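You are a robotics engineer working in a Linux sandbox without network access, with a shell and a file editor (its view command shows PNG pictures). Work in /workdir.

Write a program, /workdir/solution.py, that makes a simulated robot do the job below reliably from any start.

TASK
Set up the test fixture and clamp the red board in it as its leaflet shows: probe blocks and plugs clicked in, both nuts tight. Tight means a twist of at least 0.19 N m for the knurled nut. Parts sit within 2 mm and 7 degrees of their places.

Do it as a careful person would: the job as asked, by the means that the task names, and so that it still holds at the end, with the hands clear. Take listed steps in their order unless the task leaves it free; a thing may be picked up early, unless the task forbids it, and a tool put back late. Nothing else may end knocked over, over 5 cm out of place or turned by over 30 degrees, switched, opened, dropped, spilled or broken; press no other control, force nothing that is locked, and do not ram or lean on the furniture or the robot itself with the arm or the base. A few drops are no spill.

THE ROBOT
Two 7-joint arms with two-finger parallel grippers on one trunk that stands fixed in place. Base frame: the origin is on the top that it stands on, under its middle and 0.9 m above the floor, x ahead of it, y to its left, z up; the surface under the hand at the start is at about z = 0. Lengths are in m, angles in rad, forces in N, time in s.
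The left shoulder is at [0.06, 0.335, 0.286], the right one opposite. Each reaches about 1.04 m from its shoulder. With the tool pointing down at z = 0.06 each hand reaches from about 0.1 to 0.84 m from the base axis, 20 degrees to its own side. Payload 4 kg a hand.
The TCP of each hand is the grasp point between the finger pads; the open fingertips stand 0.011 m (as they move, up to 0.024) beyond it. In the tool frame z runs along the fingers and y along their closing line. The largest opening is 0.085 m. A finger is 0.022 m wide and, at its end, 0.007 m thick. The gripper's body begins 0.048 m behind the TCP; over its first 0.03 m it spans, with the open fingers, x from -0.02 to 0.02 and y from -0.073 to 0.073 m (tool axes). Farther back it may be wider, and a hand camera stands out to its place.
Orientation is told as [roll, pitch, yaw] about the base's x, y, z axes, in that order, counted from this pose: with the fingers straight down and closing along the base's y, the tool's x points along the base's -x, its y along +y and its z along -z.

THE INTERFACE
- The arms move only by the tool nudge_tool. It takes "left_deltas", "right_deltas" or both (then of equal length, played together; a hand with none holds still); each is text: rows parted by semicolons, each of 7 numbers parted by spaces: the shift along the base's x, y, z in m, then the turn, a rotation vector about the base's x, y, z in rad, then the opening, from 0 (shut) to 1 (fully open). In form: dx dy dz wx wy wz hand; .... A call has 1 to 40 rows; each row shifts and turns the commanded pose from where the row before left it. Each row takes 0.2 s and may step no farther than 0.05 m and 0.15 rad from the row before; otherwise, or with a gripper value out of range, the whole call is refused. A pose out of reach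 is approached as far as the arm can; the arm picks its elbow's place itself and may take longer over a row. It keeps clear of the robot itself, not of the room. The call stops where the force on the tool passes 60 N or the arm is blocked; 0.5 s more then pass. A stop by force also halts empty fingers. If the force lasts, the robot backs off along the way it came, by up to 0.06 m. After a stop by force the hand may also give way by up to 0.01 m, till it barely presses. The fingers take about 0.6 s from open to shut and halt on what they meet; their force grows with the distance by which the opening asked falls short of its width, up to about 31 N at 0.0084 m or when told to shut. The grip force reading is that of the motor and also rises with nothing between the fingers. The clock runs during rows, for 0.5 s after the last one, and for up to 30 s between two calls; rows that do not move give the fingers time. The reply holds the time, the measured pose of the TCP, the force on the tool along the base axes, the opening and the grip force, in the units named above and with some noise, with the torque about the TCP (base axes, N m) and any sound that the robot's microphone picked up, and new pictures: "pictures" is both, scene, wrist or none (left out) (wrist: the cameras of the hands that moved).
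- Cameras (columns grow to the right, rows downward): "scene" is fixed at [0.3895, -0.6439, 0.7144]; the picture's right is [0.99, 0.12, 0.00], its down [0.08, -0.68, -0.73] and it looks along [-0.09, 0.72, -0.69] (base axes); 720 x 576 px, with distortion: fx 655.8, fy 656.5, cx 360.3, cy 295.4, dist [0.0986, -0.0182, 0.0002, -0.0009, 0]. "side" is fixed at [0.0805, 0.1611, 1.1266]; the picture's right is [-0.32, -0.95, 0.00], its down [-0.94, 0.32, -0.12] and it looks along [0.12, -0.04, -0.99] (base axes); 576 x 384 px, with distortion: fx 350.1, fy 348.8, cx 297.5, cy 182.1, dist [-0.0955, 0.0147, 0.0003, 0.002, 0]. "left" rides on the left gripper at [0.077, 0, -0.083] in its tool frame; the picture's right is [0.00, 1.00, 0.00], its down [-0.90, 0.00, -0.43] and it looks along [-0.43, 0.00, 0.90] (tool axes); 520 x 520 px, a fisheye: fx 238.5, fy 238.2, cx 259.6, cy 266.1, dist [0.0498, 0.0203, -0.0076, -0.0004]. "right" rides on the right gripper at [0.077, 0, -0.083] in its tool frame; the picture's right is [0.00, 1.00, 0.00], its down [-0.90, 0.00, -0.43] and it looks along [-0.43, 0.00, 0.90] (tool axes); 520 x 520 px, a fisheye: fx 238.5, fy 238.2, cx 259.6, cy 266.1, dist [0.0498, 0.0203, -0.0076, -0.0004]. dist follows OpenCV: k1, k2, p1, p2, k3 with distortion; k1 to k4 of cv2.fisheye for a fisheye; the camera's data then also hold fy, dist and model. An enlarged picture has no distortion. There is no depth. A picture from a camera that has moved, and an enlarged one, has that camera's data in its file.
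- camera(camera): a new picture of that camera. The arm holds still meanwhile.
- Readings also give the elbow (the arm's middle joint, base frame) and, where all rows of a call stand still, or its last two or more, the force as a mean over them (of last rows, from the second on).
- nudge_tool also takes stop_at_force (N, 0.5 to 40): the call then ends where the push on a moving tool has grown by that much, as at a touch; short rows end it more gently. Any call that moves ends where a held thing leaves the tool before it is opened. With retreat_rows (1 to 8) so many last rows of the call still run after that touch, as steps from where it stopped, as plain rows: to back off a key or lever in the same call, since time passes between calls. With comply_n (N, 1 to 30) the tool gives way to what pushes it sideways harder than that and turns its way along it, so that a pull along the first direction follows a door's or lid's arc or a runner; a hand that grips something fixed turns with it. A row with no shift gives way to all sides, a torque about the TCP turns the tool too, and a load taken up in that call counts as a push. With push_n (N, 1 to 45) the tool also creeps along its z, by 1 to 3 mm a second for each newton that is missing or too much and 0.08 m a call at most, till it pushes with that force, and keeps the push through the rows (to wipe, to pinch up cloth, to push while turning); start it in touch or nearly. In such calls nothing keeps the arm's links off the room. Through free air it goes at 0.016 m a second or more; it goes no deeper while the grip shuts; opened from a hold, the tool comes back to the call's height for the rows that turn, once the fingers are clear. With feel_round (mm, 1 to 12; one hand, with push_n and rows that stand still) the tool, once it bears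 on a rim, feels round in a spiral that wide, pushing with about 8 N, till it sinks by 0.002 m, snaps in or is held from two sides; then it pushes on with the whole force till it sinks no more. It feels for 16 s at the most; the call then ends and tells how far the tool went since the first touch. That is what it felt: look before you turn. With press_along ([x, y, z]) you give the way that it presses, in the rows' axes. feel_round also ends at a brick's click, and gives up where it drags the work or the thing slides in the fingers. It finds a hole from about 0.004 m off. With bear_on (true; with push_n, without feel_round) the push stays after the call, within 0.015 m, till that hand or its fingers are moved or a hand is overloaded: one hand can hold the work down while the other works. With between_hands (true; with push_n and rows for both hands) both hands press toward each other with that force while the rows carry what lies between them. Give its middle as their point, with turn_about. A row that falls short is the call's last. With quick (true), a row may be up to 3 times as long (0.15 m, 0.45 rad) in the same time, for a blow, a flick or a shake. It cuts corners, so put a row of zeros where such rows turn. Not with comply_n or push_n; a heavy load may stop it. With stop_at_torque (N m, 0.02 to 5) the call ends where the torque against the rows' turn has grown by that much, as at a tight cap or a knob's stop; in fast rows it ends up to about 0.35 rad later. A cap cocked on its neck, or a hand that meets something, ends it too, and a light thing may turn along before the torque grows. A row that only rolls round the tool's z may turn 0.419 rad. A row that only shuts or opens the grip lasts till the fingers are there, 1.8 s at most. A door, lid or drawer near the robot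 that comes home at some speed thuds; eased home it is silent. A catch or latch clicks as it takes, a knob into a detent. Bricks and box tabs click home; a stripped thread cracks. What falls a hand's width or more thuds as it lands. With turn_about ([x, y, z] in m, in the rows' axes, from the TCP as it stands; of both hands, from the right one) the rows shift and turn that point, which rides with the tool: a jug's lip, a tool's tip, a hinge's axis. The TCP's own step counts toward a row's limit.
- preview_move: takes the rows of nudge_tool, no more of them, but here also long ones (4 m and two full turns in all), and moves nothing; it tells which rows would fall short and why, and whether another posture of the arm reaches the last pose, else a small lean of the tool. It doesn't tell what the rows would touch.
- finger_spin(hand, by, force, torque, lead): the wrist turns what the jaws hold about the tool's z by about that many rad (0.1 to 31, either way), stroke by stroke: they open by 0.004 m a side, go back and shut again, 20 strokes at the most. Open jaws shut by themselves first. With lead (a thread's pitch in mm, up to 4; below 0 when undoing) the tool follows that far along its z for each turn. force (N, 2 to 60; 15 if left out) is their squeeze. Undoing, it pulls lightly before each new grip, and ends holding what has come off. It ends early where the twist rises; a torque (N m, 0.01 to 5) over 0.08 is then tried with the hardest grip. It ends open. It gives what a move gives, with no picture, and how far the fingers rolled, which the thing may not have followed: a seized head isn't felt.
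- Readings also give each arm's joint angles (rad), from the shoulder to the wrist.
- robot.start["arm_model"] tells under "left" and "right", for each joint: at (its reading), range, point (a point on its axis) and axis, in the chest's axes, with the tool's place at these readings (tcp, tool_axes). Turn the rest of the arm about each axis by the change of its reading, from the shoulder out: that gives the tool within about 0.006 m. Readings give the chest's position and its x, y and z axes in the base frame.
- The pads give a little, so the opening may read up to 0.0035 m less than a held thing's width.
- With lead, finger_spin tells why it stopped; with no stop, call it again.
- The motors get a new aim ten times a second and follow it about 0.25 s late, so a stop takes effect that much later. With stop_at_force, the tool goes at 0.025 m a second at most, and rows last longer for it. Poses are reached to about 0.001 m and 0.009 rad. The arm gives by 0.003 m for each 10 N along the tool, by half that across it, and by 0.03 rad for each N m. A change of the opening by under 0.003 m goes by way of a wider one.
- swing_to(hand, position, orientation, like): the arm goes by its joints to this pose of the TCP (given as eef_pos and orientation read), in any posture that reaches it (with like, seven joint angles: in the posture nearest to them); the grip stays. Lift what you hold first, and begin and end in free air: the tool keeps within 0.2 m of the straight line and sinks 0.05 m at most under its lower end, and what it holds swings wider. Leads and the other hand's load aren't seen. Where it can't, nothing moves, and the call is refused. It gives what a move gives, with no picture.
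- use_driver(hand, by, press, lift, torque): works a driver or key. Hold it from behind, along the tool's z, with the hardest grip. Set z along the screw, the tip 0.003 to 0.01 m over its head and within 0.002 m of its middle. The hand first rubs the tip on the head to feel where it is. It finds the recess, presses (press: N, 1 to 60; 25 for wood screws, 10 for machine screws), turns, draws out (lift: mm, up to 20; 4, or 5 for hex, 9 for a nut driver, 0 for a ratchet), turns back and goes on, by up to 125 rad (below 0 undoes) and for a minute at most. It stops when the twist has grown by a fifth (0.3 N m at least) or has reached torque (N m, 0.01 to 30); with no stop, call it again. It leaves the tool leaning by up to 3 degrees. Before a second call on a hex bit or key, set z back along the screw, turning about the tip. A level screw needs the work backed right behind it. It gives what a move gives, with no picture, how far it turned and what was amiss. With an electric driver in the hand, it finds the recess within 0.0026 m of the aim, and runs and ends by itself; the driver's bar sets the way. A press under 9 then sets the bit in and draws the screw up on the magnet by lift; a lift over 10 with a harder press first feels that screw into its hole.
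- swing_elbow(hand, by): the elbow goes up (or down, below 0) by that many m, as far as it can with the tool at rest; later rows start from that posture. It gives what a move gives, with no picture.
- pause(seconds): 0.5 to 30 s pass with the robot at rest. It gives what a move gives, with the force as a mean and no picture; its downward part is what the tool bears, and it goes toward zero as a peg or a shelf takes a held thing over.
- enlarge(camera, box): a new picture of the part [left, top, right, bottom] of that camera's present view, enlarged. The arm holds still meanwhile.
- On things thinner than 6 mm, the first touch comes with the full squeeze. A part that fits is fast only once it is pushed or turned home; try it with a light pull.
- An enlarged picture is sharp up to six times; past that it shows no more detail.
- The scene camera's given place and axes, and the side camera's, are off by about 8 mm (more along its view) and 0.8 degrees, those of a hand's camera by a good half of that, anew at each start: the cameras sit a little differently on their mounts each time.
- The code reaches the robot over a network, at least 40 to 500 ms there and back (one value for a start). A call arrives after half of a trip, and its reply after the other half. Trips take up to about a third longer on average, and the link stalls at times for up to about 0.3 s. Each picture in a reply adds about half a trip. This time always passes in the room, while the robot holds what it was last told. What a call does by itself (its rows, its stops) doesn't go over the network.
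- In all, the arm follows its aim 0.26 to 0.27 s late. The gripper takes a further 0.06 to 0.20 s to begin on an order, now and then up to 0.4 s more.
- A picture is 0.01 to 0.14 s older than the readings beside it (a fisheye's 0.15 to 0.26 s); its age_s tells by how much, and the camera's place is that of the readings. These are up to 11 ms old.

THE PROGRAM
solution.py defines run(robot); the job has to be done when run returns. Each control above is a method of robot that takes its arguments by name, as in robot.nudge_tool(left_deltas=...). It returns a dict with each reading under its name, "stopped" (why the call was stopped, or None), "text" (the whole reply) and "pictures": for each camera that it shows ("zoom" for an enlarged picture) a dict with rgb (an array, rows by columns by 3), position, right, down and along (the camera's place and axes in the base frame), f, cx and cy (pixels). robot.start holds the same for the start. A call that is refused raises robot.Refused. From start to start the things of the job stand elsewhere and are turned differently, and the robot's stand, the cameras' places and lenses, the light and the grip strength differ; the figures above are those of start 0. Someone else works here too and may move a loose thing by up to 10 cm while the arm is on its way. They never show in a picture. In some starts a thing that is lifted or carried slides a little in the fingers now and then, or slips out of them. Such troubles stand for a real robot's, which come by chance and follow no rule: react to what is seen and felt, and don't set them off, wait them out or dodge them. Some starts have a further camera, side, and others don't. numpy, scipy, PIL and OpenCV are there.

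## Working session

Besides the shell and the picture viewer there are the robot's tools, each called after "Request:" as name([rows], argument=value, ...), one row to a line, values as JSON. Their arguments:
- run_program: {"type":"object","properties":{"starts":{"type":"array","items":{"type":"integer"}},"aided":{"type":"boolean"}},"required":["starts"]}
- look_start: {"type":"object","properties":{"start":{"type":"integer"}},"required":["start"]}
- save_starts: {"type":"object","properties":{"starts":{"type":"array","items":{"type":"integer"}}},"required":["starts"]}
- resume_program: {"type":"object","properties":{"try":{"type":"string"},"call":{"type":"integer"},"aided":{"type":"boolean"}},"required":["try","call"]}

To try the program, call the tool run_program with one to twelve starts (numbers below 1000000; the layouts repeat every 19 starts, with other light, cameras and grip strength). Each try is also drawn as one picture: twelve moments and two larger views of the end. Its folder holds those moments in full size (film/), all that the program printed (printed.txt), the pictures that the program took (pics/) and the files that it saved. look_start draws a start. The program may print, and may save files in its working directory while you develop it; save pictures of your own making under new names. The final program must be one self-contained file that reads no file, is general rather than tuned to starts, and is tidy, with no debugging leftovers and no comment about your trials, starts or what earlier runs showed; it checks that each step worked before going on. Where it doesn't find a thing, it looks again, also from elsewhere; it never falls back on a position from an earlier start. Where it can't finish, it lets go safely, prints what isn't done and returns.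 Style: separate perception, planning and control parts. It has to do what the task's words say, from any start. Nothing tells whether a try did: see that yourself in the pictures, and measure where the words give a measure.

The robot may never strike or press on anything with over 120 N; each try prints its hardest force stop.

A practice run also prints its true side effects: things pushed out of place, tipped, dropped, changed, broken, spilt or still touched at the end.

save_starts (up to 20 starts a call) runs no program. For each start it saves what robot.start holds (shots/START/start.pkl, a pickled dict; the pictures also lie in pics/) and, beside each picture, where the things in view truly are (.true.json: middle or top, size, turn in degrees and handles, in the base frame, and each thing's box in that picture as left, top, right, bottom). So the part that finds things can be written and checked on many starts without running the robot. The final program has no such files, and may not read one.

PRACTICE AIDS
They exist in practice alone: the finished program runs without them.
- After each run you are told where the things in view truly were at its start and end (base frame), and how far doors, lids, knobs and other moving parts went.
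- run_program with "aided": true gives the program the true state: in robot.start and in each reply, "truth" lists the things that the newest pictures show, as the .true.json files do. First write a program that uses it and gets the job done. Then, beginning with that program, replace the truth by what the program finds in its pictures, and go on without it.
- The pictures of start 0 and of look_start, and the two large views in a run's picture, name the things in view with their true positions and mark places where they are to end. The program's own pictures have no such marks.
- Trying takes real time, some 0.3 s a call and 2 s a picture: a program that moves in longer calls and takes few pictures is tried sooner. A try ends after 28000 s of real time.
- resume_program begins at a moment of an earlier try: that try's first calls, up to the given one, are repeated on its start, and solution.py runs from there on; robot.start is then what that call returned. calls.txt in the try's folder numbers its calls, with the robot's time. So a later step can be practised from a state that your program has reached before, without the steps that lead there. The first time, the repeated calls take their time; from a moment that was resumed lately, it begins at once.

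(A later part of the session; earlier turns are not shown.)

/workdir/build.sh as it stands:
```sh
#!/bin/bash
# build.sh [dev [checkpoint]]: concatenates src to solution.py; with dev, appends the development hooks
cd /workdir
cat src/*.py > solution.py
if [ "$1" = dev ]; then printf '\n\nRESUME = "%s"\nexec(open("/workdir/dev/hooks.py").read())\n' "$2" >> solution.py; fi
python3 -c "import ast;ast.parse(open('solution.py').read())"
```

```bash
cd /workdir && cat src/e_plan.py
```

```text
# ======================================================================================================================
# Planning: the arm's reach, room for the hand, grips and routes
# ======================================================================================================================

UPPER_ARM, FOREARM, HAND = 0.4208, 0.3143, 0.3095
FULL_OPENING, HALF_PAD, PAD_LENGTH = 0.085, 0.011, 0.036
PLAY_TO_TAKE, PLAY_TO_LEAVE = 9 * MM, 5 * MM
HOVER, STANDOFF, LOOKOUT = 0.05, 0.012, 0.3
ROW_SHIFT, ROW_TURN = 0.04, 0.13
TOOL_DOWN = np.diag([1.0, -1.0, -1.0])
CAMERA = frame([0.077, 0, -0.083], turn(-0.4462 * Y) @ turn(Z * np.pi / 2))
BENCH = Shape(boxes=[(0, 0, -500, 0, 5000, 5000)], pitch=5000)
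# The part of the bench that is surveyed, about the fixture's y.  The room beyond it is taken to be occupied.
WORK_AREA = np.array([(-0.07, -0.48, 0), (0.66, 0.48, 0)])
BEYOND = Shape(boxes=[(700, 900 * a, 0, 400, 1000, 600) for a in SIDES] + [(1000, 0, 0, 400, 440, 2400)], pitch=5000)
MAST = Shape(rounds=[(0, 0, 0, 110, 72), (-30, 0, 0, 800, 45)], pitch=50)
OWN_BASE, OTHER_BASE = (Shape(rounds=[(0, 0, 0, 220, 48), (0, 0, 220, top, 62)], pitch=50) for top in (340, 450))
LINKS = [Shape(rounds=[(0, 0, -50, length / MM + 50, 55)], pitch=50) for length in (UPPER_ARM, FOREARM, HAND)]
HAND_BULK = Shape(rounds=[(0, 0, -170, 25, 105)], pitch=50)


def fingertip(width):
    """How far the fingertips stand beyond the TCP at this opening."""
    return np.sqrt(0.0575 ** 2 - (width / 2 - 0.0055) ** 2) - 0.033


def fingers(width):
    """The pieces of the gripper that stand in its own camera's view, in the tool's frame."""
    half, tip = width / 2 / MM, fingertip(width) / MM
    return Shape(boxes=[(0, 0, -100, -48, 42, 150)]
                 + [(0, a * (half + 6.5), tip - 43, tip, 22.5, 13.5) for a in SIDES]
                 + [(0, a * (half + 16), -70, tip - 37, 40, 40) for a in SIDES], pitch=50)


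OPEN_FINGERS = fingers(FULL_OPENING)


def hand_balls(width, held=None):
    """Balls that fill the hand and what it holds, in the tool's frame: rows of x, y, z, radius and the wanted margin."""
    half, tip = width / 2 / MM, fingertip(width) / MM
    balls = [(0, 0, -68, 22, 12), (-38, 0, -97, 19, 15), (52, 0, -100, 19, 15), (83, 0, -97, 22, 15)]
    balls += [(0, 0, z, 40, 18) for z in (-125, -165, -205)] + [(0, 0, z, 53, 20) for z in (-260, -310)]
    for a in SIDES:
        balls += [(x, a * (half + 3.5), tip - back, 3.5, 1.5) for x in (-7.5, 0, 7.5) for back in (3.5, 10)]
        balls += [(x, a * (half + 6.5), tip - back, 6.5, 3) for x in (-5, 5) for back in (12, 20, 28, 36)]
        balls += [(x, a * (half + 18), tip - 50, 13, 5) for x in (-4, 4)]
        balls += [(0, a * (half / 2 + 35), -52, 18, 10), (0, a * 48, -77, 21, 12), (60, a * 26, -150, 23, 15)]
    balls = np.array(balls) * MM
    if held is None:
        return balls
    shape, in_hand = held
    points = apply(in_hand, shape.points[::max(1, len(shape.points) // 40)])
    return np.vstack([balls, np.c_[points, np.tile([0, 0.015], (len(points), 1))]])


def carried(poses, points):
    """The points of the tool's frame at each of the poses."""
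    return points @ poses[:, :3, :3].transpose(0, 2, 1) + poses[:, None, :3, 3]


def room(solids, centres, radii, margins):
    """The least clearance of each set of balls from the solids, as a share of the wanted margin."""
    clearance = np.full(centres.shape[:-1], np.inf)
    for shape, pose in solids:
        near = np.linalg.norm(centres - apply(pose, shape.middle), axis=-1) < shape.reach + radii + 3 * margins
        if near.any():
            distance = shape.distance(apply(inverse(pose), centres[near])) - np.broadcast_to(radii, near.shape)[near]
            clearance[near] = np.minimum(clearance[near], distance)
    return (clearance / margins).min(-1)


class Arm:
    """An arm with its elbow up.  Its state is its wrist's pan, radius and height, and the tool's lean (two) and spin."""

    # The hard and the comfortable range of the upper arm's lift, the elbow's bend and the wrist's twist, bend and roll.
    LIMITS = np.array([(0.04, 0.25, 1.6, 2.0), (0.22, 0.55, 2.3, 2.48), (-2.0, -1.3, 1.3, 2.0), (0.12, 0.4, 1.75, 1.98),
                       (-2.9, -2.5, 2.5, 2.9)]).T

    def __init__(self, shoulder):
        self.shoulder = shoulder

    def joints(self, poses):
        """The pan, and the five angles that LIMITS lists, for each of the poses."""
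        wrist = poses[:, :3, 3] - HAND * poses[:, :3, 2] - self.shoulder
        pan = heading(wrist)
        bend = np.arccos(np.clip(((wrist ** 2).sum(1) - UPPER_ARM ** 2 - FOREARM ** 2) / (2 * UPPER_ARM * FOREARM), -1, 1))
        lift = (np.arctan2(np.hypot(wrist[:, 0], wrist[:, 1]), wrist[:, 2])
                - np.arctan2(FOREARM * np.sin(bend), UPPER_ARM + FOREARM * np.cos(bend)))
        tool = Rotation.from_euler("ZY", np.c_[pan, lift + bend]).inv().as_matrix() @ poses[:, :3, :3]
        return pan, np.c_[lift, bend, heading(tool[:, :, 2]), np.arccos(np.clip(tool[:, 2, 2], -1, 1)),
                          np.arctan2(-tool[:, 2, 1], tool[:, 2, 0])]

    def strain(self, poses):
        """How far the joints leave their comfortable range: 1 is the hard limit."""
        angles = self.joints(poses)[1]
        lowest, low, high, highest = self.LIMITS
        return np.maximum((low - angles) / (low - lowest), (angles - high) / (highest - high)).clip(0).max(1)

    def elbows(self, poses):
        pan, angles = self.joints(poses)
        lift = angles[:, 0]
        return self.shoulder + UPPER_ARM * np.c_[np.sin(lift) * np.cos(pan), np.sin(lift) * np.sin(pan), np.cos(lift)]

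    def solids(self, pose, elbow=None):
        """This arm as an obstacle to the other one."""
        elbow = self.elbows(pose[None])[0] if elbow is None else elbow
        points = [self.shoulder, elbow, apply(pose, -HAND * Z), pose[:3, 3]]
        return [(HAND_BULK, pose)] + [(link, frame(a, turn_onto(Z, unit(b - a))))
                                      for link, a, b in zip(LINKS, points, points[1:])]

    def room(self, poses, balls, solids):
        elbows, wrists = self.elbows(poses)[:, None], carried(poses, -HAND * Z[None])
        shares = np.array([0.25, 0.5, 0.75])[:, None]
        links = np.hstack([elbows + shares * 0.7 * (self.shoulder - elbows), elbows, elbows + shares * (wrists - elbows)])
        sizes = np.vstack([balls[:, 3:], np.tile([0.055, 0.05], (links.shape[1], 1))])
        return room(solids, np.hstack([carried(poses, balls[:, :3]), links]), *sizes.T)

    def cost(self, poses, balls, solids):
        """The cost of standing at each of the poses: infinite where the arm cannot or the hand has no room."""
        strain = self.strain(poses)
        cost = np.where(strain < 1, strain ** 2, np.inf)
        if (strain < 1).any():
            free = self.room(poses[strain < 1], balls, solids)
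            cost[strain < 1] += np.where(free > 0.15, 2 * (1 - free).clip(0) ** 2, np.inf)
        return cost

    def state(self, pose):
        wrist = apply(pose, -HAND * Z) - self.shoulder
        rotation = turn(-heading(wrist) * Z) @ pose[:3, :3]
        lean = turn_onto(-Z, rotation[:, 2])
        return np.r_[heading(wrist), np.hypot(*wrist[:2]), wrist[2], turn_vector(lean)[:2], heading(lean.T @ rotation[:, 0])]

    def poses(self, states):
        pan, radius, height, lean_x, lean_y, spin = states.T
        poses = np.tile(np.eye(4), (len(states), 1, 1))
        poses[:, :3, :3] = (Rotation.from_rotvec(np.outer(pan, Z)) * Rotation.from_rotvec(np.c_[lean_x, lean_y, 0 * pan])
                            * Rotation.from_rotvec(np.outer(spin, Z))).as_matrix() @ TOOL_DOWN
        poses[:, :3, 3] = self.shoulder + np.c_[radius * np.cos(pan), radius * np.sin(pan), height] + HAND * poses[:, :3, 2]
        return poses

    def aloft(self, pans, radii, spins):
        """Poses with the tool pointing down, high enough to clear all that stands on the bench."""
        return self.poses(np.array([(pan, radius, LOOKOUT + HAND - self.shoulder[2], 0, 0, spin)
                                    for pan, radius, spin in itertools.product(pans, radii, spins)]))

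    def path(self, stops):
        """Poses one row apart through the states.  The upper arm leans no less on the way than at its ends."""
        stops = np.array(stops)
        states = np.vstack([np.linspace(a, b, 25) for a, b in zip(stops, stops[1:])])
        lift = min(self.LIMITS[1, 0], *self.joints(self.poses(stops[[0, -1]]))[1][:, 0])
        farthest = max(0.715, *np.hypot(*stops[[0, -1], 1:3].T))
        rise = states[:, 2] - UPPER_ARM * np.cos(lift)
        states[:, 1] = np.clip(states[:, 1], UPPER_ARM * np.sin(lift) + np.sqrt((FOREARM ** 2 - rise ** 2).clip(0)),
                               np.sqrt(farthest ** 2 - states[:, 2] ** 2))
        poses = self.poses(states)
        shifts = np.linalg.norm(np.diff(poses[:, :3, 3], axis=0), axis=1)
        turns = Rotation.from_matrix(poses[1:, :3, :3] @ poses[:-1, :3, :3].transpose(0, 2, 1)).magnitude()
        rows = np.r_[0, np.cumsum(np.maximum(shifts / ROW_SHIFT, turns / ROW_TURN) + 1e-9)]
        marks = np.linspace(0, rows[-1], int(rows[-1]) + 2)[1:]
        return self.poses(np.array([np.interp(marks, rows, column) for column in states.T]).T)

    def route(self, start, goal, balls, solids):
        """The cheapest way up, across and down from the start to the goal, or None."""
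        best, least = None, np.inf
        balls = np.c_[balls[:, :4], balls[:, 4].clip(0.025)]
        tight = self.room(np.array([start, goal]), balls, solids)
        for height, detour in itertools.product((0, 0.1, 0.135, 0.17, 0.21, 0.27, 0.34), (False, True)):
            up, down = (self.state(shifted(pose, Z * max(0.025 * (1 - min(free, 1)), height - pose[2, 3])))
                        for pose, free in zip((start, goal), tight))
            across = [np.r_[up[0], 0.42, up[2:]], np.r_[down[0], 0.42, down[2:]]] if detour else []
            poses = self.path([self.state(start), up, *across, down, self.state(goal)])
            between = (poses + np.vstack([start[None], poses[:-1]])) / 2
            free = self.room(np.vstack([poses, between]), balls, solids)
            cost = 0.03 * len(poses) + 3 * ((1 - free).clip(0) ** 2).sum() + (self.strain(poses) ** 2).mean()
            if free.min() >= min(0.3, *tight) - 0.05 and cost < least:
                best, least = poses, cost
        return best


def equals(kind, pose):
    """The poses in which a part of this kind lies as it does in the given one."""
    return np.array([pose @ frame(rotation=turn(Z * 2 * np.pi * k / kind.yaws)) for k in range(kind.yaws)])


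@dataclass
class Grip:
    """The tool's pose in the part's frame, the width between the pads, and how poor the grip is.

    short is how far above its seat the part has to be let go, because the fingers reach so far down on it.
    """
    tool: np.ndarray
    width: float
    cost: float
    short: float


def pad_place(kind, across, back, span, floors):
    """Where the fingertips cover most of the part's hold and stay above the floors, which are (up, level) pairs.

    Returns the middle of the fingertips' edge and the share of the hold that the pads cover.
    """
    foot, top = np.array(kind.hold[:2]) * MM
    sideways = unit(across - across[2] * Z + 1e-9 * back)
    hold = np.array([u * sideways + z * Z for u in np.linspace(-span / 2, span / 2, 7) for z in np.linspace(foot, top, 9)])
    offsets = np.array([0.0]) if kind is NUT and back[2] > 0.99 else np.arange(-5, 6) * 2 * MM
    tips = hold.mean(0) + np.outer(offsets, across)
    depths = [(tips @ up - HALF_PAD * abs(across @ up) - level) / (back @ up) for up, level in floors]
    tips -= np.outer(np.min(depths, axis=0), back)
    away = hold - tips[:, None]
    shares = (np.clip((HALF_PAD - np.abs(away @ across)) / (3 * MM), 0, 1) * np.clip(away @ back / (3 * MM), 0, 1)).mean(1)
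    best = np.argmax(shares - 4 * np.abs(offsets))
    return tips[best], shares[best]


def grips(kind, pose, goal, seating):
    """The grips by which a part can be taken from its pose and be seated, or else be laid down, as in the goal."""
    length, width = np.array(kind.hold[2:]) * MM
    ups = pose[2, :3], goal[2, :3]
    short = 4 * MM if seating and kind in (PIN, POST) and ups[0][2] < 0.7 else 0
    floors = [(up, (kind.shape.hull @ up).min() + 1.2 * MM) for up in ups]
    if seating or ups[0][2] > 0.7:
        floors.append((Z, kind.floor * MM - short))
    if kind.round:
        first = heading(ups[0]) + np.pi / 2
        closings = [(turn(Z * (first + k * np.pi / 12)) @ X, width, 0, 0) for k in range(24)]
    else:
        closings = [(a * Y, width, min(length, 16 * MM), 0) for a in SIDES]
        closings += [(a * X, length, min(width, 16 * MM), 0.3) for a in SIDES if kind is not PLATE]
    for closing, thickness, span, cost in closings:
        if abs(closing @ ups[0]) > (0.45 if abs(ups[0][2]) > 0.8 else 0.2) or abs(closing @ ups[1]) > 0.2:
            continue
        for lean in np.radians(np.arange(-180, 180, 9)):
            back = turn(closing * lean) @ Z
            leans = np.arccos(np.clip([back @ up for up in ups], -1, 1))
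            if leans.max() < 1.12:
                across = np.cross(back, closing)
                tip, share = pad_place(kind, across, back, span, floors)
                if share > 0.2:
                    tool = frame(tip + fingertip(thickness) * back, np.array([across, closing, -back]).T)
                    flaws = 0.6 * leans[0] ** 2 + 1.2 * leans[1] ** 2 + 2 * (1 - share) ** 2
                    yield Grip(tool, thickness, cost + flaws, short)


@dataclass
class Transfer:
    """How an arm takes a part from where it lies to a goal."""
    grip: Grip
    pick: np.ndarray
    goal: np.ndarray
    cost: float


def stop_cost(arm, poses, width, rise, solids):
    """The cost of coming down from the height rise to each of the poses, with the fingers opened to this width."""
    above = poses.copy()
    above[:, 2, 3] += rise
    strain = arm.strain(above)
    return arm.cost(poses, hand_balls(width), solids) + np.where(strain < 1, 0.5 * strain ** 2, np.inf)


def plan_transfer(arm, kind, pose, goals, solids, seating):
    """The cheapest transfer of a part from its pose to one of the goals, which differ by yaw and place only, or None.

    A nut is seated with the tool in line with it, so that the wrist can turn it.
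    """
    in_line = seating and kind is NUT
    choices = [grip for grip in grips(kind, pose, goals[0], seating) if not in_line or grip.tool[2, 2] < -0.999]
    picks = np.array([pose @ grip.tool for grip in choices])
    costs = np.array([grip.cost for grip in choices])
    for width in {grip.width for grip in choices}:
        same = np.array([grip.width == width for grip in choices])
        costs[same] += stop_cost(arm, picks[same], width + PLAY_TO_TAKE, HOVER, solids)
    best, rise = None, max(0.025, kind.entry * MM + STANDOFF)
    for k in np.argsort(costs):
        if costs[k] >= (best.cost if best else np.inf):
            break
        grip = choices[k]
        places = goals @ shifted(grip.tool, grip.short * Z)
        totals = costs[k] + stop_cost(arm, places, grip.width + PLAY_TO_LEAVE, rise, solids)
        totals += 0.03 * np.abs(arm.joints(places)[1][:, 4] - arm.joints(picks[[k]])[1][0, 4])
        if totals.min() < (best.cost if best else np.inf):
            best = Transfer(grip, picks[k], goals[totals.argmin()], totals.min())
    return best


def viewpoints(arm, target, distance, solids):
    """Tool poses whose camera looks straight at the target from this distance, and their costs."""
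    leans = [0 * Z] + [size * turn(Z * k * np.pi / 4) @ X for size in (0.3, 0.6, 0.85) for k in range(8)]
    poses, costs = [], []
    for lean, k in itertools.product(leans, range(12)):
        rotation = turn(lean) @ turn(Z * k * np.pi / 6) @ TOOL_DOWN
        sight = rotation @ CAMERA[:3, 2]
        if sight[2] < -0.6:
            poses.append(frame(target - distance * sight - rotation @ CAMERA[:3, 3], rotation))
            costs.append(0.5 * lean @ lean)
    poses = np.array(poses)
    costs = costs + arm.cost(poses, hand_balls(FULL_OPENING), solids)
    return poses[np.isfinite(costs)], costs[np.isfinite(costs)]


def sight(pose, places, solids):
    """How well, from 0 to 1, the camera of a hand at this pose sees each of the places."""
    camera = pose @ CAMERA
    eye = camera[:3, 3]
    distances = np.linalg.norm(places - eye, axis=1)
    seen = (places - eye) @ camera[:3, 2] > 0.56 * distances
    for shape, place in [*solids, (OPEN_FINGERS, pose)]:
        back = inverse(place)
        seen &= ~shape.hides(apply(back, places), apply(back, eye), margin=0.01)
    return seen * np.clip((0.64 - distances) / 0.15, 0, 1)


def choose_lookouts(poses, places, solids, times, used):
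    """The indices of a few poses that together see each place so many times, from other sides than the used eyes."""
    sights = np.array([sight(pose, places, solids) for pose in poses])
    eyes = (poses @ CAMERA)[:, :3, 3]
    wanted, chosen = np.minimum(times, sights.sum(0)), []
    while len(chosen) < 8:
        fresh = np.ones(len(poses))
        for eye in used:
            fresh *= 1 - 0.5 * np.exp(-(np.linalg.norm(eyes - eye, axis=1) / 0.06) ** 2)
        for k in chosen:
            fresh *= 1 - np.exp(-(np.linalg.norm(eyes - eyes[k], axis=1) / 0.1) ** 2)
        gains = fresh * (np.minimum(sights, wanted) * (1 + wanted)).mean(1)
        if gains.max() < 0.1:
            break
        chosen.append(gains.argmax())
        wanted = (wanted - sights[chosen[-1]]).clip(0)
    return chosen
```

```bash
cd /workdir && cat src/f_control.py src/g_job.py
```

```text
# ======================================================================================================================
# Control: one hand, its fingers and its camera
# ======================================================================================================================

class Trouble(Exception):
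    """A step did not go as planned."""


class Hand:
    """One arm with its gripper and its camera.  held is the (shape, pose in the tool's frame) that it carries."""

    def __init__(self, robot, side):
        self.robot, self.side = robot, side
        first, second = robot.start["arm_model"][side]["point"][:2]
        self.arm = Arm(np.array(robot.start["chest position"]) + [first[0], first[1], second[2]])
        self.lens = View(robot.start["pictures"][side])
        self.offset = (self.lens.given @ inverse(CAMERA))[:3, 3] - robot.start[f"{side}_eef_pos"]
        self.read(robot.start)
        self.mount, self.calibrated = np.eye(4), False
        self.opening, self.held = FULL_OPENING, None

    def read(self, reply):
        rotation = Rotation.from_euler("xyz", reply[f"{self.side}_orientation"]).as_matrix() @ np.diag([-1, 1, -1])
        self.pose = frame(reply[f"{self.side}_eef_pos"] + self.offset, rotation)
        self.elbow = np.array(reply[f"{self.side}_elbow"])
        self.width = reply[f"{self.side}_grip_width"]
        self.reply = reply
        return reply

    def balls(self):
        return hand_balls(self.width, self.held)

    def solids(self):
        return self.arm.solids(self.pose, self.elbow)

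    def effort(self, goal):
        """How far the arm has to pan and the wrist to spin to come to the goal."""
        return np.abs(self.arm.state(goal) - self.arm.state(self.pose)) @ [2, 2, 2, 1, 1, 1]

    def play(self, poses, still=0, **options):
        """Moves through the poses, one row each, and then stands still for some rows.  Tells whether it got there."""
        steps = [np.r_[b[:3, 3] - a[:3, 3], turn_vector(b[:3, :3] @ a[:3, :3].T)] for a, b in zip([self.pose, *poses], poses)]
        rows = [" ".join(f"{v:.5f}" for v in (*step, self.opening / FULL_OPENING)) for step in steps + [np.zeros(6)] * still]
        for first in range(0, len(rows), 40):
            reply = self.read(self.robot.nudge_tool(**{f"{self.side}_deltas": "; ".join(rows[first:first + 40])}, **options))
            if reply["stopped"] or "out of reach" in reply["text"]:
                return False
        return True

    def line(self, goal, pace=ROW_SHIFT):
        """Poses one row apart on the straight line to the goal."""
        shift, swing = goal[:3, 3] - self.pose[:3, 3], turn_vector(goal[:3, :3] @ self.pose[:3, :3].T)
        count = 1 + int(max(np.linalg.norm(shift) / pace, np.linalg.norm(swing) / ROW_TURN))
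        return [frame(self.pose[:3, 3] + shift * k / count, turn(swing * k / count) @ self.pose[:3, :3])
                for k in range(1, count + 1)]

    def go(self, goal, pace=ROW_SHIFT, still=2, **options):
        return self.play(self.line(goal, pace), still, **options)

    def settle(self, goal, **options):
        """Goes slowly to the goal, and tries again where the joints' friction leaves it well off."""
        for _ in range(3):
            if not self.go(goal, 0.01, **options):
                return False
            distance, angle = gap(self.pose, goal)
            if distance < 1.6 * MM and angle < 0.012:
                break
        return True

    def grip(self, opening):
        self.opening = opening
        self.play([], still=1)

    def press(self, force, feel=None):
        """Pushes straight down with this force, feeling round for an opening within that many millimetres."""
        options = {"feel_round": feel} if feel else {}
        self.play([], still=5, push_n=force, press_along=[0, 0, -1], **options)

    def picture(self, box=None, cover=()):
        """A picture from the hand's camera, enlarged to the box if there is one."""
        if box is None:
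            picture = self.robot.camera(camera=self.side)["pictures"][self.side]
        else:
            picture = self.robot.enlarge(camera=self.side, box=[int(v) for v in box])["pictures"]["zoom"]
        view = View(picture, self.mount, cover, self.lens.white)
        self.pose = view.given @ inverse(CAMERA)
        view.cover.append((fingers(self.width), self.pose))
        return view

    def pixels(self, points):
        self.lens.pose = self.pose @ CAMERA @ self.mount
        return self.lens.project(points).clip(0, len(self.lens.rgb))

    def box(self, middle, half):
        middle = np.clip(middle, half, len(self.lens.rgb) - half)
        return (*(middle - half), *(middle + half))

    def look(self, points, cover=()):
        """An enlarged picture of the region that holds the points."""
        pixels, size = self.pixels(points), len(self.lens.rgb)
        half = np.clip(np.ptp(pixels, axis=0).max() / 2, size / 12, size / 2.5)
        return self.picture(self.box((pixels.min(0) + pixels.max(0)) / 2, half), cover)

    def tiles(self, points, cover=()):
        """Enlarged pictures that together show the points."""
        pixels = self.pixels(points)
        low, extent = pixels.min(0) - 8, np.ptp(pixels, axis=0) + 16
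        counts = np.ceil(extent / 190)
        sizes = extent / counts
        return [self.picture(self.box(low + (cell + 0.5) * sizes, max(45, sizes.max() / 2 + 6)), cover)
                for cell in np.unique((pixels - low) // sizes, axis=0)]


# ======================================================================================================================
# The job
# ======================================================================================================================

class Job:
    def __init__(self, robot):
        self.robot = robot
        self.hands = [Hand(robot, side) for side in ("left", "right")]
        self.parts = leaflet_steps()
        self.fixture = None
        self.clutter, self.eyes = [], []
        self.last_hand = None

    # ---- what stands where

    def other(self, hand):
        return self.hands[hand is self.hands[0]]

    def seat(self, part):
        return self.fixture @ frame(np.array(part.seat) * MM)

    def things(self, but=None):
        """The fixture and the parts as (shape, pose) pairs."""
        return [(FIXTURE, self.fixture)] + [(part.kind.shape, self.seat(part) if part.seated else part.pose)
                                            for part in self.parts if part is not but and part.pose is not None]

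    def solids(self, hand, but=None):
        """All that the hand's arm has to keep clear of, except for the other arm's links, which can make way."""
        return [(BENCH, np.eye(4)), (BEYOND, self.middle)] + self.body(hand) + self.clutter + self.things(but)

    def body(self, hand):
        return [(MAST, np.eye(4))] + [(OWN_BASE if h is hand else OTHER_BASE, frame(h.arm.shoulder * [1, 1, 0]))
                                      for h in self.hands]

    def cover(self, but=None):
        return [(shape, pose) for shape, pose in self.things(but)[1:]]

    # ---- moving about

    def travel(self, hand, goal, but=None):
        """Takes the hand to the goal by a clear route, after the other arm has made way."""
        way = hand.arm.route(hand.pose, goal, hand.balls(), self.solids(hand, but))
        if way is None or self.make_way(hand, way, 0.04) < 0.005:
            raise Trouble(f"no clear route for the {hand.side} hand")
        self.last_hand = hand
        if not hand.play(way, still=2):
            raise Trouble(f"the {hand.side} hand was stopped on its way")

    def make_way(self, busy, way, margin):
        """Parks the idle arm, unless it keeps the margin from the busy arm's way already.  Returns the clearance."""
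        def clearance(solids):
            return min(margin + 0.04, 0.05 * busy.arm.room(way, balls, solids).min())

        idle, balls = self.other(busy), busy.balls()
        balls[:, 4] = 0.05
        present = clearance(idle.solids())
        if present < margin:
            now = idle.arm.state(idle.pose)
            pans = np.sign(idle.arm.shoulder[1]) * np.arange(-0.8, 1.6, 0.1)
            parks = idle.arm.aloft(pans, [0.41], [np.clip(now[5], -1.6, 1.6)])
            gains = np.array([clearance(idle.arm.solids(park)) for park in parks]) - present - 0.01 * np.abs(pans - now[0])
            gains -= idle.arm.cost(parks, idle.balls(), self.solids(idle)) / 50
            for k in np.argsort(-gains)[:(gains > 0.005).sum()]:
                route = idle.arm.route(idle.pose, parks[k], idle.balls(), self.solids(idle) + busy.solids())
                if route is not None and idle.play(route):
                    break
        return clearance(idle.solids())

    def scan(self, low, high, times):
        """Takes the hands high over the bench between two corners.  Yields each lookout's hand and the places in sight."""
        places, choices = Chart(low, high, 0.035).points().reshape(-1, 3), []
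        for hand in self.hands:
            pans = np.sign(hand.arm.shoulder[1]) * np.arange(-0.9, 1.6, 0.22)
            poses = hand.arm.aloft(pans, (0.41, 0.48), (-2.2, -1.5, -0.7, 0.7, 1.5, 2.2))
            choices += [(hand, pose) for pose in poses if abs(pose[1, 3] - self.middle[1, 3]) < 0.42]
        body = self.body(None)
        chosen = choose_lookouts(np.array([pose for _, pose in choices]), places, body, times, self.eyes)
        while chosen:
            chosen.sort(key=lambda k: choices[k][0].effort(choices[k][1]) + 9 * (choices[k][0] is not self.last_hand))
            hand, pose = choices[chosen.pop(0)]
            hand.opening = FULL_OPENING
            try:
                self.travel(hand, pose)
            except Trouble:
                continue
            self.eyes.append((pose @ CAMERA)[:3, 3])
            yield hand, places[sight(pose, places, body) > 0]

    def survey(self):
        self.fixture = spot_fixture([hand.lens for hand in self.hands]).pose
        self.middle = frame(self.fixture[1, 3] * Y)
        self.clutter = [(BENCH, frame(0.22 * Z))]
        self.shots = []
        for hand, places in self.scan(*apply(self.middle, WORK_AREA), 3):
            cover = self.body(None) + self.other(hand).solids()
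            self.shots.append((hand.side, hand.picture(None, cover), hand.tiles(places, cover),
                               hand.look(around(FIXTURE, self.fixture, 0.02), cover)))

    def calibrate(self, hand):
        """Looks at the fixture from several sides, to learn how the hand's camera sits on its mount."""
        hand.opening = FULL_OPENING
        target, views, taken = apply(self.fixture, 0.03 * Z), [], []
        for distance in (0.33, 0.24, 0.3, 0.24, 0.27):
            poses, costs = viewpoints(hand.arm, target, distance, self.solids(hand))
            spins = hand.arm.joints(poses)[1][:, 4]
            costs = costs + 0.1 * np.abs(spins - hand.arm.joints(hand.pose[None])[1][0, 4])
            if taken:
                costs -= [min(1.1, *(gap(pose, before)[1] for before in taken)) for pose in poses]
            taken.append(poses[costs.argmin()])
            self.travel(hand, taken[-1])
            views.append(hand.look(around(FIXTURE, self.fixture, 0.01), self.cover()))
        hand.mount, self.fixture, count = calibrate(views, self.fixture)
        hand.calibrated = True

    # ---- one part

    def plan(self, part):
        goals = equals(part.kind, self.seat(part))
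        plans = [(hand, plan_transfer(hand.arm, part.kind, part.pose, goals, self.solids(hand, part), True))
                 for hand in self.hands]
        plans = [(hand, transfer) for hand, transfer in plans if transfer]
        if not plans:
            raise Trouble("no grip")
        return min(plans, key=lambda plan: plan[1].cost + 0.25 * (plan[0] is not self.last_hand))

    def measure(self, hand, part, transfer):
        """Looks at a loose part from beside and from above its grip."""
        hover = shifted(transfer.pick, HOVER * Z)
        hand.opening, views = transfer.grip.width + PLAY_TO_TAKE, []
        ways = np.array([turn(Z * k * np.pi / 6) @ X for k in range(12)])
        asides = np.array([shifted(hover, 0.02 * Z + 0.07 * way) for way in ways])
        costs = hand.arm.cost(asides, hand_balls(hand.opening), self.solids(hand)) + (ways @ hover[:3, 0]).clip(0)
        for pose in (asides[costs.argmin()], hover):
            self.travel(hand, pose)
            views.append(hand.look(around(part.kind.shape, part.pose, 0.015), self.things(part)))
        return fit_loose(views, part.kind, part.pose, 8 * MM)

    def take(self, hand, part, grip):
        pick = part.pose @ grip.tool
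        hand.go(shifted(pick, 0.025 * Z), 0.02)
        if not hand.settle(pick, stop_at_force=6):
            raise Trouble("the fingers met something")
        hand.grip(0)
        if abs(hand.width - grip.width) > 4 * MM:
            raise Trouble("the fingers missed it")
        off = apply(inverse(hand.pose), pick[:3, 3]) * [1, 0, 1]
        hand.held = part.kind.shape, shifted(inverse(grip.tool), off)

    def aim(self, hand, part, goal):
        """The tool's pose in which the held part is at the goal, which is given in the fixture's frame."""
        shape, in_hand = hand.held
        wide = hand.look(around(shape, self.seat(part), 0.06), self.cover(part) + [(shape, hand.pose @ in_hand)])
        seen = fit_fixture([wide], self.fixture, 2 * MM).pose
        bias = (seen @ goal)[2, 3] - goal[2, 3]
        close = hand.look(around(shape, hand.pose @ in_hand, 0.01), self.things(part))
        held = fit_held(close, part.kind, shifted(hand.pose @ in_hand, bias * Z), hand.pose).pose
        self.fixture = frame(seen[:3, 3] * [1, 1, 0], turn(heading(seen[:3, 0]) * Z))
        return seen @ goal @ inverse(held) @ hand.pose

    def seat_part(self, hand, part, transfer):
        kind = part.kind
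        goal = inverse(self.fixture) @ shifted(transfer.goal, transfer.grip.short * Z)
        entry = kind.entry * MM - transfer.grip.short
        self.travel(hand, shifted(self.fixture @ goal @ inverse(hand.held[1]), (entry + STANDOFF) * Z), part)
        home = self.aim(hand, part, goal)
        hand.settle(shifted(home, (entry + 3 * MM) * Z))
        hand.press(kind.push, 3)
        self.depth = (hand.pose[:3, 3] - home[:3, 3])
        if kind is NUT:
            for _ in range(5):
                hand.read(self.robot.finger_spin(hand=hand.side, by=31, lead=1, torque=0.3))
                if "twist" in hand.reply["text"]:
                    break
        else:
            hand.grip(transfer.grip.width + PLAY_TO_LEAVE)
        hand.held, hand.opening = None, transfer.grip.width + PLAY_TO_LEAVE
        part.seated = True
        hand.go(shifted(hand.pose, 0.04 * Z), 0.02)
        view = hand.look(around(kind.shape, self.seat(part), 0.02), self.things(part))
        return refine([view], kind.shape, self.fixture @ goal, np.array([0.0005, 0.0005, 0.003, 0.02, 0.02, 0]), 2 * MM)

    def fit(self, part):
        hand, transfer = self.plan(part)
        if not hand.calibrated:
            self.calibrate(hand)
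            hand, transfer = self.plan(part)
        self.make_way(hand, np.array([transfer.pick, transfer.goal @ transfer.grip.tool]), 0.1)
        part.pose = self.measure(hand, part, transfer).pose
        self.take(hand, part, transfer.grip)
        self.seat_part(hand, part, transfer)

    def work(self):
        for part in self.parts:
            if not part.seated:
                self.fit(part)


def run(robot):
    job = Job(robot)
    job.survey()
    job.work()
```

```bash
cd /workdir; for f in hooks hooks_now hooks_truth0 lib svy t3 t4 plan_test sheet; do echo "=== $f"; cat dev/$f.py; done; cat tr.py; ls runs shots
```

```text
=== hooks
"""development hooks, exec'd after the program: logging, overlays, checkpoints, truth-based survey"""
import time,pickle,re,sys,os,json,traceback
sys.path[:0]=['/workdir/dev','/workdir']
np.set_printoptions(precision=2,suppress=True,linewidth=170)
_out=open('out.txt','w',buffering=1); _t0=time.time(); _S={'n':0,'t':0,'k':0}
def log(*a): print(f"[{_S['n']} {_S['t']:.0f}s]",*a,file=_out)
def mm(v): return np.round(np.asarray(v)*1000,1)
def dpose(a,b): return f"{mm(a[:3,3]-b[:3,3])} {np.round(np.degrees(turn_vector(a[:3,:3]@b[:3,:3].T)),1)}"
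_plain=re.compile(r"^(t|(left|right)_(eef_pos|orientation|contact_force|torque|grip_width|gripper_force|joint angles|elbow|mean force)|chest \w+|(left|right) joints allow.*):")
class Spy:
    def __init__(s,r): s.r=r; s.start=r.start; s.Refused=r.Refused; s.truth=r.start.get('truth')
    def __getattr__(s,name):
        f=getattr(s.r,name)
        def call(**kw):
            _S['n']+=1
            r=f(**kw); _S['t']=r.get('t',_S['t'])
            if r.get('truth'): s.truth=r['truth']
            if name!='enlarge':
                side=kw.get('hand') or ('left' if 'left_deltas' in kw else 'right')
                extra=[l for l in r['text'].split('\n') if not _plain.match(l)]
                o={k:v for k,v in kw.items() if 'deltas' not in k}
                if VERBOSE or extra or r['stopped']:
                    n=kw.get(side+'_deltas','').count(';')+1
                    log('   ',name[:6],side[0],n,o or '',mm(r.get(side+'_eef_pos',0)),'F',r.get(side+'_contact_force'),'w',r.get(side+'_grip_width'),*( [r.get(side+'_joint angles')] if n>6 or extra else []),' | '.join(extra).replace('; the commanded pose is now the measured one',''))
            return r
        return call
def overlay(tag,views,shape,pose):
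    for v in views:
        im=np.clip((v.rgb/255.)**0.7*270,0,255).astype(np.uint8)
        for u in Outline(v,shape,pose).pixels: cv2.circle(im,(int(u[0]*16),int(u[1]*16)),14,(0,255,0),-1,cv2.LINE_AA,4)
        _S['k']+=1; cv2.imwrite(f"o{_S['k']:03d}_{tag}.jpg",im[...,::-1])
def wrap(owner,name,after=None,before=None):
    f=owner[name] if isinstance(owner,dict) else getattr(owner,name)
    def g(*a,**k):
        if before: before(*a,**k)
        r=f(*a,**k)
        if after: after(r,*a,**k)
        return r
    if isinstance(owner,dict): owner[name]=g
    else: setattr(owner,name,g)
G=globals()
exec(open('/workdir/dev/hooks_now.py').read())
=== hooks_now
VERBOSE=False
def pack(v): return dict(given=v.given,focal=v.focal,centre=v.centre,fisheye=v.fisheye,white=v.white,png=cv2.imencode('.png',v.rgb)[1],cover=[(s.boxes,s.rounds,p) for s,p in v.cover])
def run(robot):
    log('wall',time.time()%10000)
    job=Job(Spy(robot))
    try: job.survey()
    except Exception: log(traceback.format_exc())
    pickle.dump(dict(fixture=job.fixture,shoulders=[h.arm.shoulder for h in job.hands],shots=[(side,pack(w),[pack(t) for t in ts],pack(f)) for side,w,ts,f in job.shots]),open('survey.pkl','wb'))
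    log('wall',time.time()%10000,len(job.shots),sum(len(s[2]) for s in job.shots))
=== hooks_truth0
VERBOSE=False
wrap(G,'fit_loose',lambda r,views,kind,pose,reach:(log('loose',round(r.score,2),r.count,dpose(r.pose,pose)),overlay('loose',views,kind.shape,r.pose)))
wrap(G,'fit_held',lambda r,view,kind,pose,tool:(log('held',round(r.score,2),r.count,dpose(inverse(tool)@r.pose,inverse(tool)@pose)),overlay('held',[view],kind.shape,r.pose)))
wrap(G,'fit_fixture',lambda r,views,pose,reach:(log('fixture',round(r.score,2),r.count,dpose(r.pose,pose)),overlay('fix',views,FIXTURE,r.pose)))
wrap(G,'calibrate',lambda r,views,f:(log('calib',mm(r[0][:3,3]),mm(turn_vector(r[0][:3,:3])),dpose(r[1],f),r[2]),[(setattr(v,'pose',v.given@r[0]),log('  view',round((q:=refine([v],FIXTURE,r[1],np.array([.002,.002,.002,.005,.005,.01]))).score,2),dpose(q.pose,r[1]))) for v in views],overlay('cal',views,FIXTURE,r[1])))
wrap(Job,'plan',lambda r,job,part:log('PLAN',part.name,r[0].side,round(r[1].cost,2),'lean',round(np.degrees(np.arccos(-r[1].grip.tool[2,2]))),'w',mm(r[1].grip.width)))
wrap(Job,'seat_part',lambda r,job,hand,part,tr:log('SEATED',part.name,'depth',mm(job.depth),'check',round(r.score,2),mm(r.pose[:3,3]-job.seat(part)[:3,3]),f'real {time.time()-_t0:.0f}'))
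def checkpoint(job,part):
    keep={k:v for k,v in job.__dict__.items() if k not in('robot','hands','parts','last_hand','solids')}
    hands=[{k:v for k,v in h.__dict__.items() if k in('mount','calibrated','opening')} for h in job.hands]
    pickle.dump(dict(keep=keep,hands=hands,parts=[(p.pose,p.seated) for p in job.parts],start=_S['start']),open(f"ck{_S['n']}.pkl",'wb')); log('CHECKPOINT',part.name)
def _plainclutter(job): return job
wrap(Job,'fit',before=checkpoint)
KN={'plug':PLUG,'nut':NUT,'pin':PIN,'plate':PLATE,'block':BLOCK,'board':BOARD,'sleeve':SLEEVE,'post':POST}
def tpose(t,shape):
    R=turn(Z*np.radians(t['yaw'])); return shape.resting(R,*t['centre'][:2],t['foot_top_z'][0]+(0.005 if t['tilt'] else 0))
def survey0(job):
    os.chdir('/workdir'); from tr import truth; T=truth(0); os.chdir(_cwd)
    F=[t for t in T if 'fixture' in t['name']][0]; job.fixture=frame([*F['centre'][:2],0],turn(Z*np.radians(F['yaw'])))
    order={'red':0.499,'yellow':0.242,'blue':0.213,'orange':0.078}
    for p in job.parts:
        c=[t for t in T if KN.get(t['name'].split()[-1]) is p.kind and (p.kind is not BLOCK or t['centre'][0]==order[p.colour])]
        if c: T.remove(c[0]); p.pose=tpose(c[0],p.kind.shape)
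    job.parts[-1].pose=frame([0.176,-0.139,0],turn(Z*np.radians(-60)))
_cwd=os.getcwd()
LEAF=Shape(boxes=[(0,150,-6,0,421,300)],pitch=50); BIN=Shape(boxes=[(0,0,0,130,170,250)],pitch=50)
def run(robot):
    spy=Spy(robot)
    if 'arm_model' not in robot.start or robot.start['t']>0:
        ck=pickle.load(open(RESUME,'rb')); _S['n']=int(re.findall(r'ck(\d+)',RESUME)[0]); now=robot.start; spy.start=ck['start']
        job=Job(spy); job.__dict__.update(ck['keep']); r=robot.pause(seconds=0.5); _S['n']+=1
        for h,d in zip(job.hands,ck['hands']): h.__dict__.update(d); h.read(r)
        for p,(pose,seated) in zip(job.parts,ck['parts']): p.pose,p.seated=pose,seated
    else:
        job=Job(spy); survey0(job)
    _S['start']=spy.start
    clutter=[(LEAF,frame([0.577,0.098,0],turn(Z*np.radians(-87.5))@turn(X*np.pi/3))),(BIN,frame([0.43,-0.42,0]))]
    job.solids=lambda hand,but=None,f=job.solids: f(hand,but)+clutter
    job.__dict__.pop('x',None)
    try: job.work()
    except Exception: log(traceback.format_exc())

def _b(h,*a,**k): _S['before']=h.pose
wrap(Hand,'look',lambda r,h,*a,**k: log('look',h.side,dpose(h.pose,_S['before']),mm(turn_vector(h.pose[:3,:3]@_S['before'][:3,:3].T)),h.reply[h.side+'_orientation']),_b)
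=== lib
"""loads the src files into one namespace (development only)"""
import glob,sys
sys.path[:0]=['/workdir/dev','/workdir']
for _f in sorted(glob.glob('/workdir/src/*.py')): exec(compile(open(_f).read(),_f,'exec'))
=== svy
"""loads collected survey pictures (development only)"""
from lib import *
import pickle,glob,time
from tr import truth
np.set_printoptions(precision=2,suppress=True,linewidth=200)
def mm(v): return np.round(np.asarray(v)*1000,1)
def dpose(a,b): return f"{mm(a[:3,3]-b[:3,3])} {np.round(np.degrees(turn_vector(a[:3,:3]@b[:3,:3].T)),1)}"
def unpack(d):
    g=d['given']; pic=dict(position=g[:3,3],right=g[:3,0],down=g[:3,1],along=g[:3,2],f=d['focal'][0],fy=d['focal'][1],cx=d['centre'][0],cy=d['centre'][1],rgb=cv2.imdecode(d['png'],1))
    if d['fisheye'] is not None: pic.update(model='fisheye',dist=d['fisheye'])
    return View(pic,cover=[(Shape(boxes=b/MM,rounds=r/MM,pitch=50),p) for b,r,p in d['cover']],white=d['white'])
def load(s):
    d=pickle.load(open(sorted(glob.glob(f'/workdir/runs/*_start{s}/survey.pkl'))[-1],'rb'))
    d['shots']=[(side,unpack(w),[unpack(t) for t in ts],unpack(f)) for side,w,ts,f in d['shots']]
    return d
def true_fixture(s):
    F=[t for t in truth(s%19) if 'fixture' in t['name']][0]; return frame([*F['centre'][:2],0],turn(Z*np.radians(F['yaw'])))
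def prepared(s):
    import os
    f=f'/workdir/dev/prep/{s}.pkl'; d=load(s)
    if not os.path.exists(f):
        os.makedirs('/workdir/dev/prep',exist_ok=True)
        pickle.dump(calibrate([[x[3] for x in d['shots'] if x[0]==side] for side in('left','right')],d['fixture']),open(f,'wb'))
    mounts,d['fixture'],d['n']=pickle.load(open(f,'rb')); d['mounts']=mounts
    for side,w,ts,f in d['shots']:
        for v in (w,*ts,f): v.pose=v.given@mounts[side=='right']
    for x in d['shots']: x[1].white=bench_white(x[1].rgb)
    d['area']=WORK_AREA+d['fixture'][1,3]*Y
    return d
KN={'plug':PLUG,'nut':NUT,'pin':PIN,'plate':PLATE,'block':BLOCK,'board':BOARD,'sleeve':SLEEVE,'post':POST}
def overheads(d): d['chart']=Chart(*d['area'],0.7*MM); return [overhead(x[1],x[2],d['chart']) for x in d['shots']]
KNAME={v:k for k,v in KN.items()}
def body_of(d): return [(MAST,np.eye(4))]+[(OTHER_BASE,frame(sh*[1,1,0])) for sh in d['shoulders']]
def judge(s,sightings):
    T=[t for t in truth(s%19) if 'fixture' not in t['name']]; out=[]
    for score,kind,colour,pose in sightings:
        m=apply(pose,kind.shape.middle); c=[t for t in T if np.linalg.norm(m[:2]-t['centre'][:2])<0.012]
        ok=c and KN[c[0]['name'].split()[-1]] is kind
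        if ok:
            t=c[0]; T.remove(t); e=mm(m-t['centre']); dy=(np.degrees(heading(pose[:3,0]))-t['yaw']+180/kind.yaws)%(360/kind.yaws)-180/kind.yaws if not kind.round else 0
            odd=np.abs(e).max()>3.2 or abs(dy)>4 or abs(np.degrees(tilt(pose))-t['tilt'])>5
            out.append(f"{KNAME[kind]} {score:.2f}"+(f" [{e} yaw{dy:.0f} tilt {np.degrees(tilt(pose)):.0f}/{t['tilt']}]" if odd else ''))
        else: out.append(f"<{colour} {KNAME[kind]} {score:.2f} {mm(m).astype(int)} t{np.degrees(tilt(pose)):.0f}{' is '+c[0]['name'] if c else ''}>")
    print(s,'; '.join(out),'| MISSED',[(t['name'],t['centre']) for t in T])
def tpose(th):
    kind=KN[th['name'].split()[-1]]; R=turn(Z*np.radians(th['yaw']))
    if th['tilt']>60: R=R@ON_SIDE[0]
    return kind,kind.shape.resting(R,*th['centre'][:2],th['foot_top_z'][0])
def crop(v,shape,pose,half=40,draw=True,k=3):
    c=v.project(apply(pose,shape.middle)); im=cv2.getRectSubPix(v.rgb,(2*half,2*half),tuple(map(float,c))); im=cv2.resize(im,None,fx=k,fy=k,interpolation=cv2.INTER_CUBIC)
    im=np.clip(im*(200/v.white),0,255).astype(np.uint8)
    if draw:
        for u in Outline(v,shape,pose).pixels: q=(u-c+half)*k-.5; cv2.circle(im,(int(q[0]*16),int(q[1]*16)),12,(0,255,0),-1,cv2.LINE_AA,4)
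    return im
=== t3
from svy import *
import sys,lib
from multiprocessing import Pool
cv2.setNumThreads(1)
def one(s):
    d=prepared(s); ov=overheads(d); t=time.time(); wides=[x[1] for x in d['shots']]
    lf=find_leaflet(wides,frame(d['fixture'][1,3]*Y)); a=f"leaflet {lf.score:.2f} {dpose(lf.pose,frame(d['fixture'][1,3]*Y,LEAFLET_STANCE))}"
    known=body_of(d)+[(FIXTURE,d['fixture']),(LEAFLET,lf.pose)]
    for v in ov: v.cover=v.cover+known[-2:]
    S=Search(ov,d['chart']); r=S.find(leaflet_steps(),known); judge(s,r); print('    ',a,round(time.time()-t,1),flush=True)
    pickle.dump((lf.pose,[(sc,KNAME[k],c,p) for sc,k,c,p in r]),open(f'dev/prep/found{s}.pkl','wb'))
with Pool(2) as P: P.map(one,list(map(int,sys.argv[1:])),1)
=== t4
from svy import *
import cProfile,pstats
s=8
d=prepared(s); ov=overheads(d); lf=pickle.load(open(f'dev/prep/found{s}.pkl','rb'))[0]; known=body_of(d)+[(FIXTURE,d['fixture']),(LEAFLET,lf)]
for v in ov: v.cover=v.cover+known[-2:]
S=Search(ov,d['chart'])
print(mm(S.seeds('red',.04)[:3]).tolist(),mm(S.seeds('black',.009)[:12]).astype(int).tolist(),mm(S.seeds('pale',.014)[:12]).astype(int).tolist())
pr=cProfile.Profile(); pr.enable(); r=S.find(leaflet_steps(),known); pr.disable(); pstats.Stats(pr).sort_stats('cumtime').print_stats(22)
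=== plan_test
from lib import *
import time,pickle
from tr import truth
KN={'plug':PLUG,'nut':NUT,'pin':PIN,'plate':PLATE,'block':BLOCK,'board':BOARD,'sleeve':SLEEVE,'post':POST}
def tpose(t,shape):
    R=turn(Z*np.radians(t['yaw']))
    if t['tilt']>45: R=R@turn(X*np.pi/2)
    return frame(np.array(t['centre'])-R@shape.middle,R)
LEAF=Shape(boxes=[(0,150,-6,0,421,300)],pitch=50)
arms={'left':Arm(np.array([.06,.33,.2858])),'right':Arm(np.array([.06,-.33,.2858]))}
for s in map(int,sys.argv[1:]):
    T=truth(s); F=[t for t in T if 'fixture' in t['name']][0]; Fp=frame([*F['centre'][:2],0],turn(Z*np.radians(F['yaw'])))
    parts=leaflet_steps()
    for p in parts:
        c=[t for t in T if KN.get(t['name'].split()[-1]) is p.kind]
        if c: T.remove(c[0]); p.pose=tpose(c[0],p.kind.shape)
    lx,ly=(0.577,0.098) if s not in(10,18) else (0.55,0.42)
    leaf=frame([max(lx,Fp[0,3]+0.2),Fp[1,3]-0.03,0],turn(Z*-np.pi/2)@turn(X*np.pi/3))
    line=[]
    t0=time.time()
    for p in parts:
        if p.pose is None: continue
        sol=[(BENCH,np.eye(4)),(FIXTURE,Fp),(MAST,np.eye(4)),(LEAF,leaf)]+[(OWN_BASE,frame([.06,y,0])) for y in(-.33,.33)]+[(q.kind.shape,q.pose) for q in parts if q is not p and q.pose is not None]
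        goals=equals(p.kind,Fp@frame(np.array(p.seat)*MM))
        r={h:plan_transfer(a,p.kind,p.pose,goals,sol,True) for h,a in arms.items()}
        r={h:v for h,v in r.items() if v}
        if r:
            h=min(r,key=lambda h:r[h].cost); v=r[h]
            line.append(f"{p.name.split()[-1]}:{h[0]}{v.cost:.1f}/{np.degrees(np.arccos(-v.grip.tool[2,2])):.0f}"+('w' if v.grip.width>0.0262 else ''))
        else: line.append(f"{p.name.split()[-1]}:NONE{np.round(p.pose[:2,3],2)}")
        p.pose=goals[0]
    print(s,' '.join(line),f'{time.time()-t0:.1f}s')
=== sheet
import cv2,numpy as np
def sheet(ims,out,cols=4,size=460,names=None):
    L=[]
    for i,im in enumerate(ims):
        im=np.ascontiguousarray(im[...,::-1]); s=size/max(im.shape[:2]); im=cv2.resize(im,None,fx=s,fy=s,interpolation=cv2.INTER_AREA if s<1 else cv2.INTER_CUBIC)
        t=np.zeros((size,size,3),np.uint8); t[:im.shape[0],:im.shape[1]]=im[:size,:size]
        if names: cv2.putText(t,str(names[i]),(4,16),0,0.5,(0,255,0),1)
        L.append(t)
    while len(L)%cols: L.append(L[0]*0)
    cv2.imwrite(out,np.vstack([np.hstack(L[i:i+cols]) for i in range(0,len(L),cols)]))
import json,glob,pickle,numpy as np
def truth(s):
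    T={}
    for f in glob.glob(f'shots/{s}/pics/*.true.json'):
        for t in json.load(open(f))['things']:
            T[(t['name'],tuple(t['centre']))]=t
    return sorted(T.values(),key=lambda t:t['name'])
if __name__=='__main__':
  for s in range(19):
    d=pickle.load(open(f'shots/{s}/start.pkl','rb'))
    print('==',s,'L',d['left_eef_pos'],'R',d['right_eef_pos'],'sh',np.round(np.array(d['arm_model']['left']['point'][0])+d['chest position'],3),np.round(np.array(d['arm_model']['right']['point'][0])+d['chest position'],3))
    print('; '.join(f"{t['name'].split()[-1]} {int(t['centre'][0]*1000)},{int(t['centre'][1]*1000)},{int(t['centre'][2]*1000)}"+(f" y{int(t['yaw'])}" if t['name'].split()[-1] in('fixture','board','plate') else '')+(f" TILT{t['tilt']}" if t['tilt'] else '') for t in truth(s)))
runs:
002_start0
003_start0
003_start1
003_start10
003_start19
003_start2
003_start3
004_start0
005_start0
006_start0
007_start0
008_start0
009_start0
010_start0
011_start0
012_start3
013_start0
013_start10
013_start6
013_start8

shots:
0
1
10
11
12
13
14
15
16
17
18
2
3
4
5
6
7
8
9
```

```bash
cd /workdir && ./build.sh dev && free -m
```

```text
               total        used        free      shared  buff/cache   available
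Mem:            3987         339        3522          13         343        3647
Swap:              0           0           0
```

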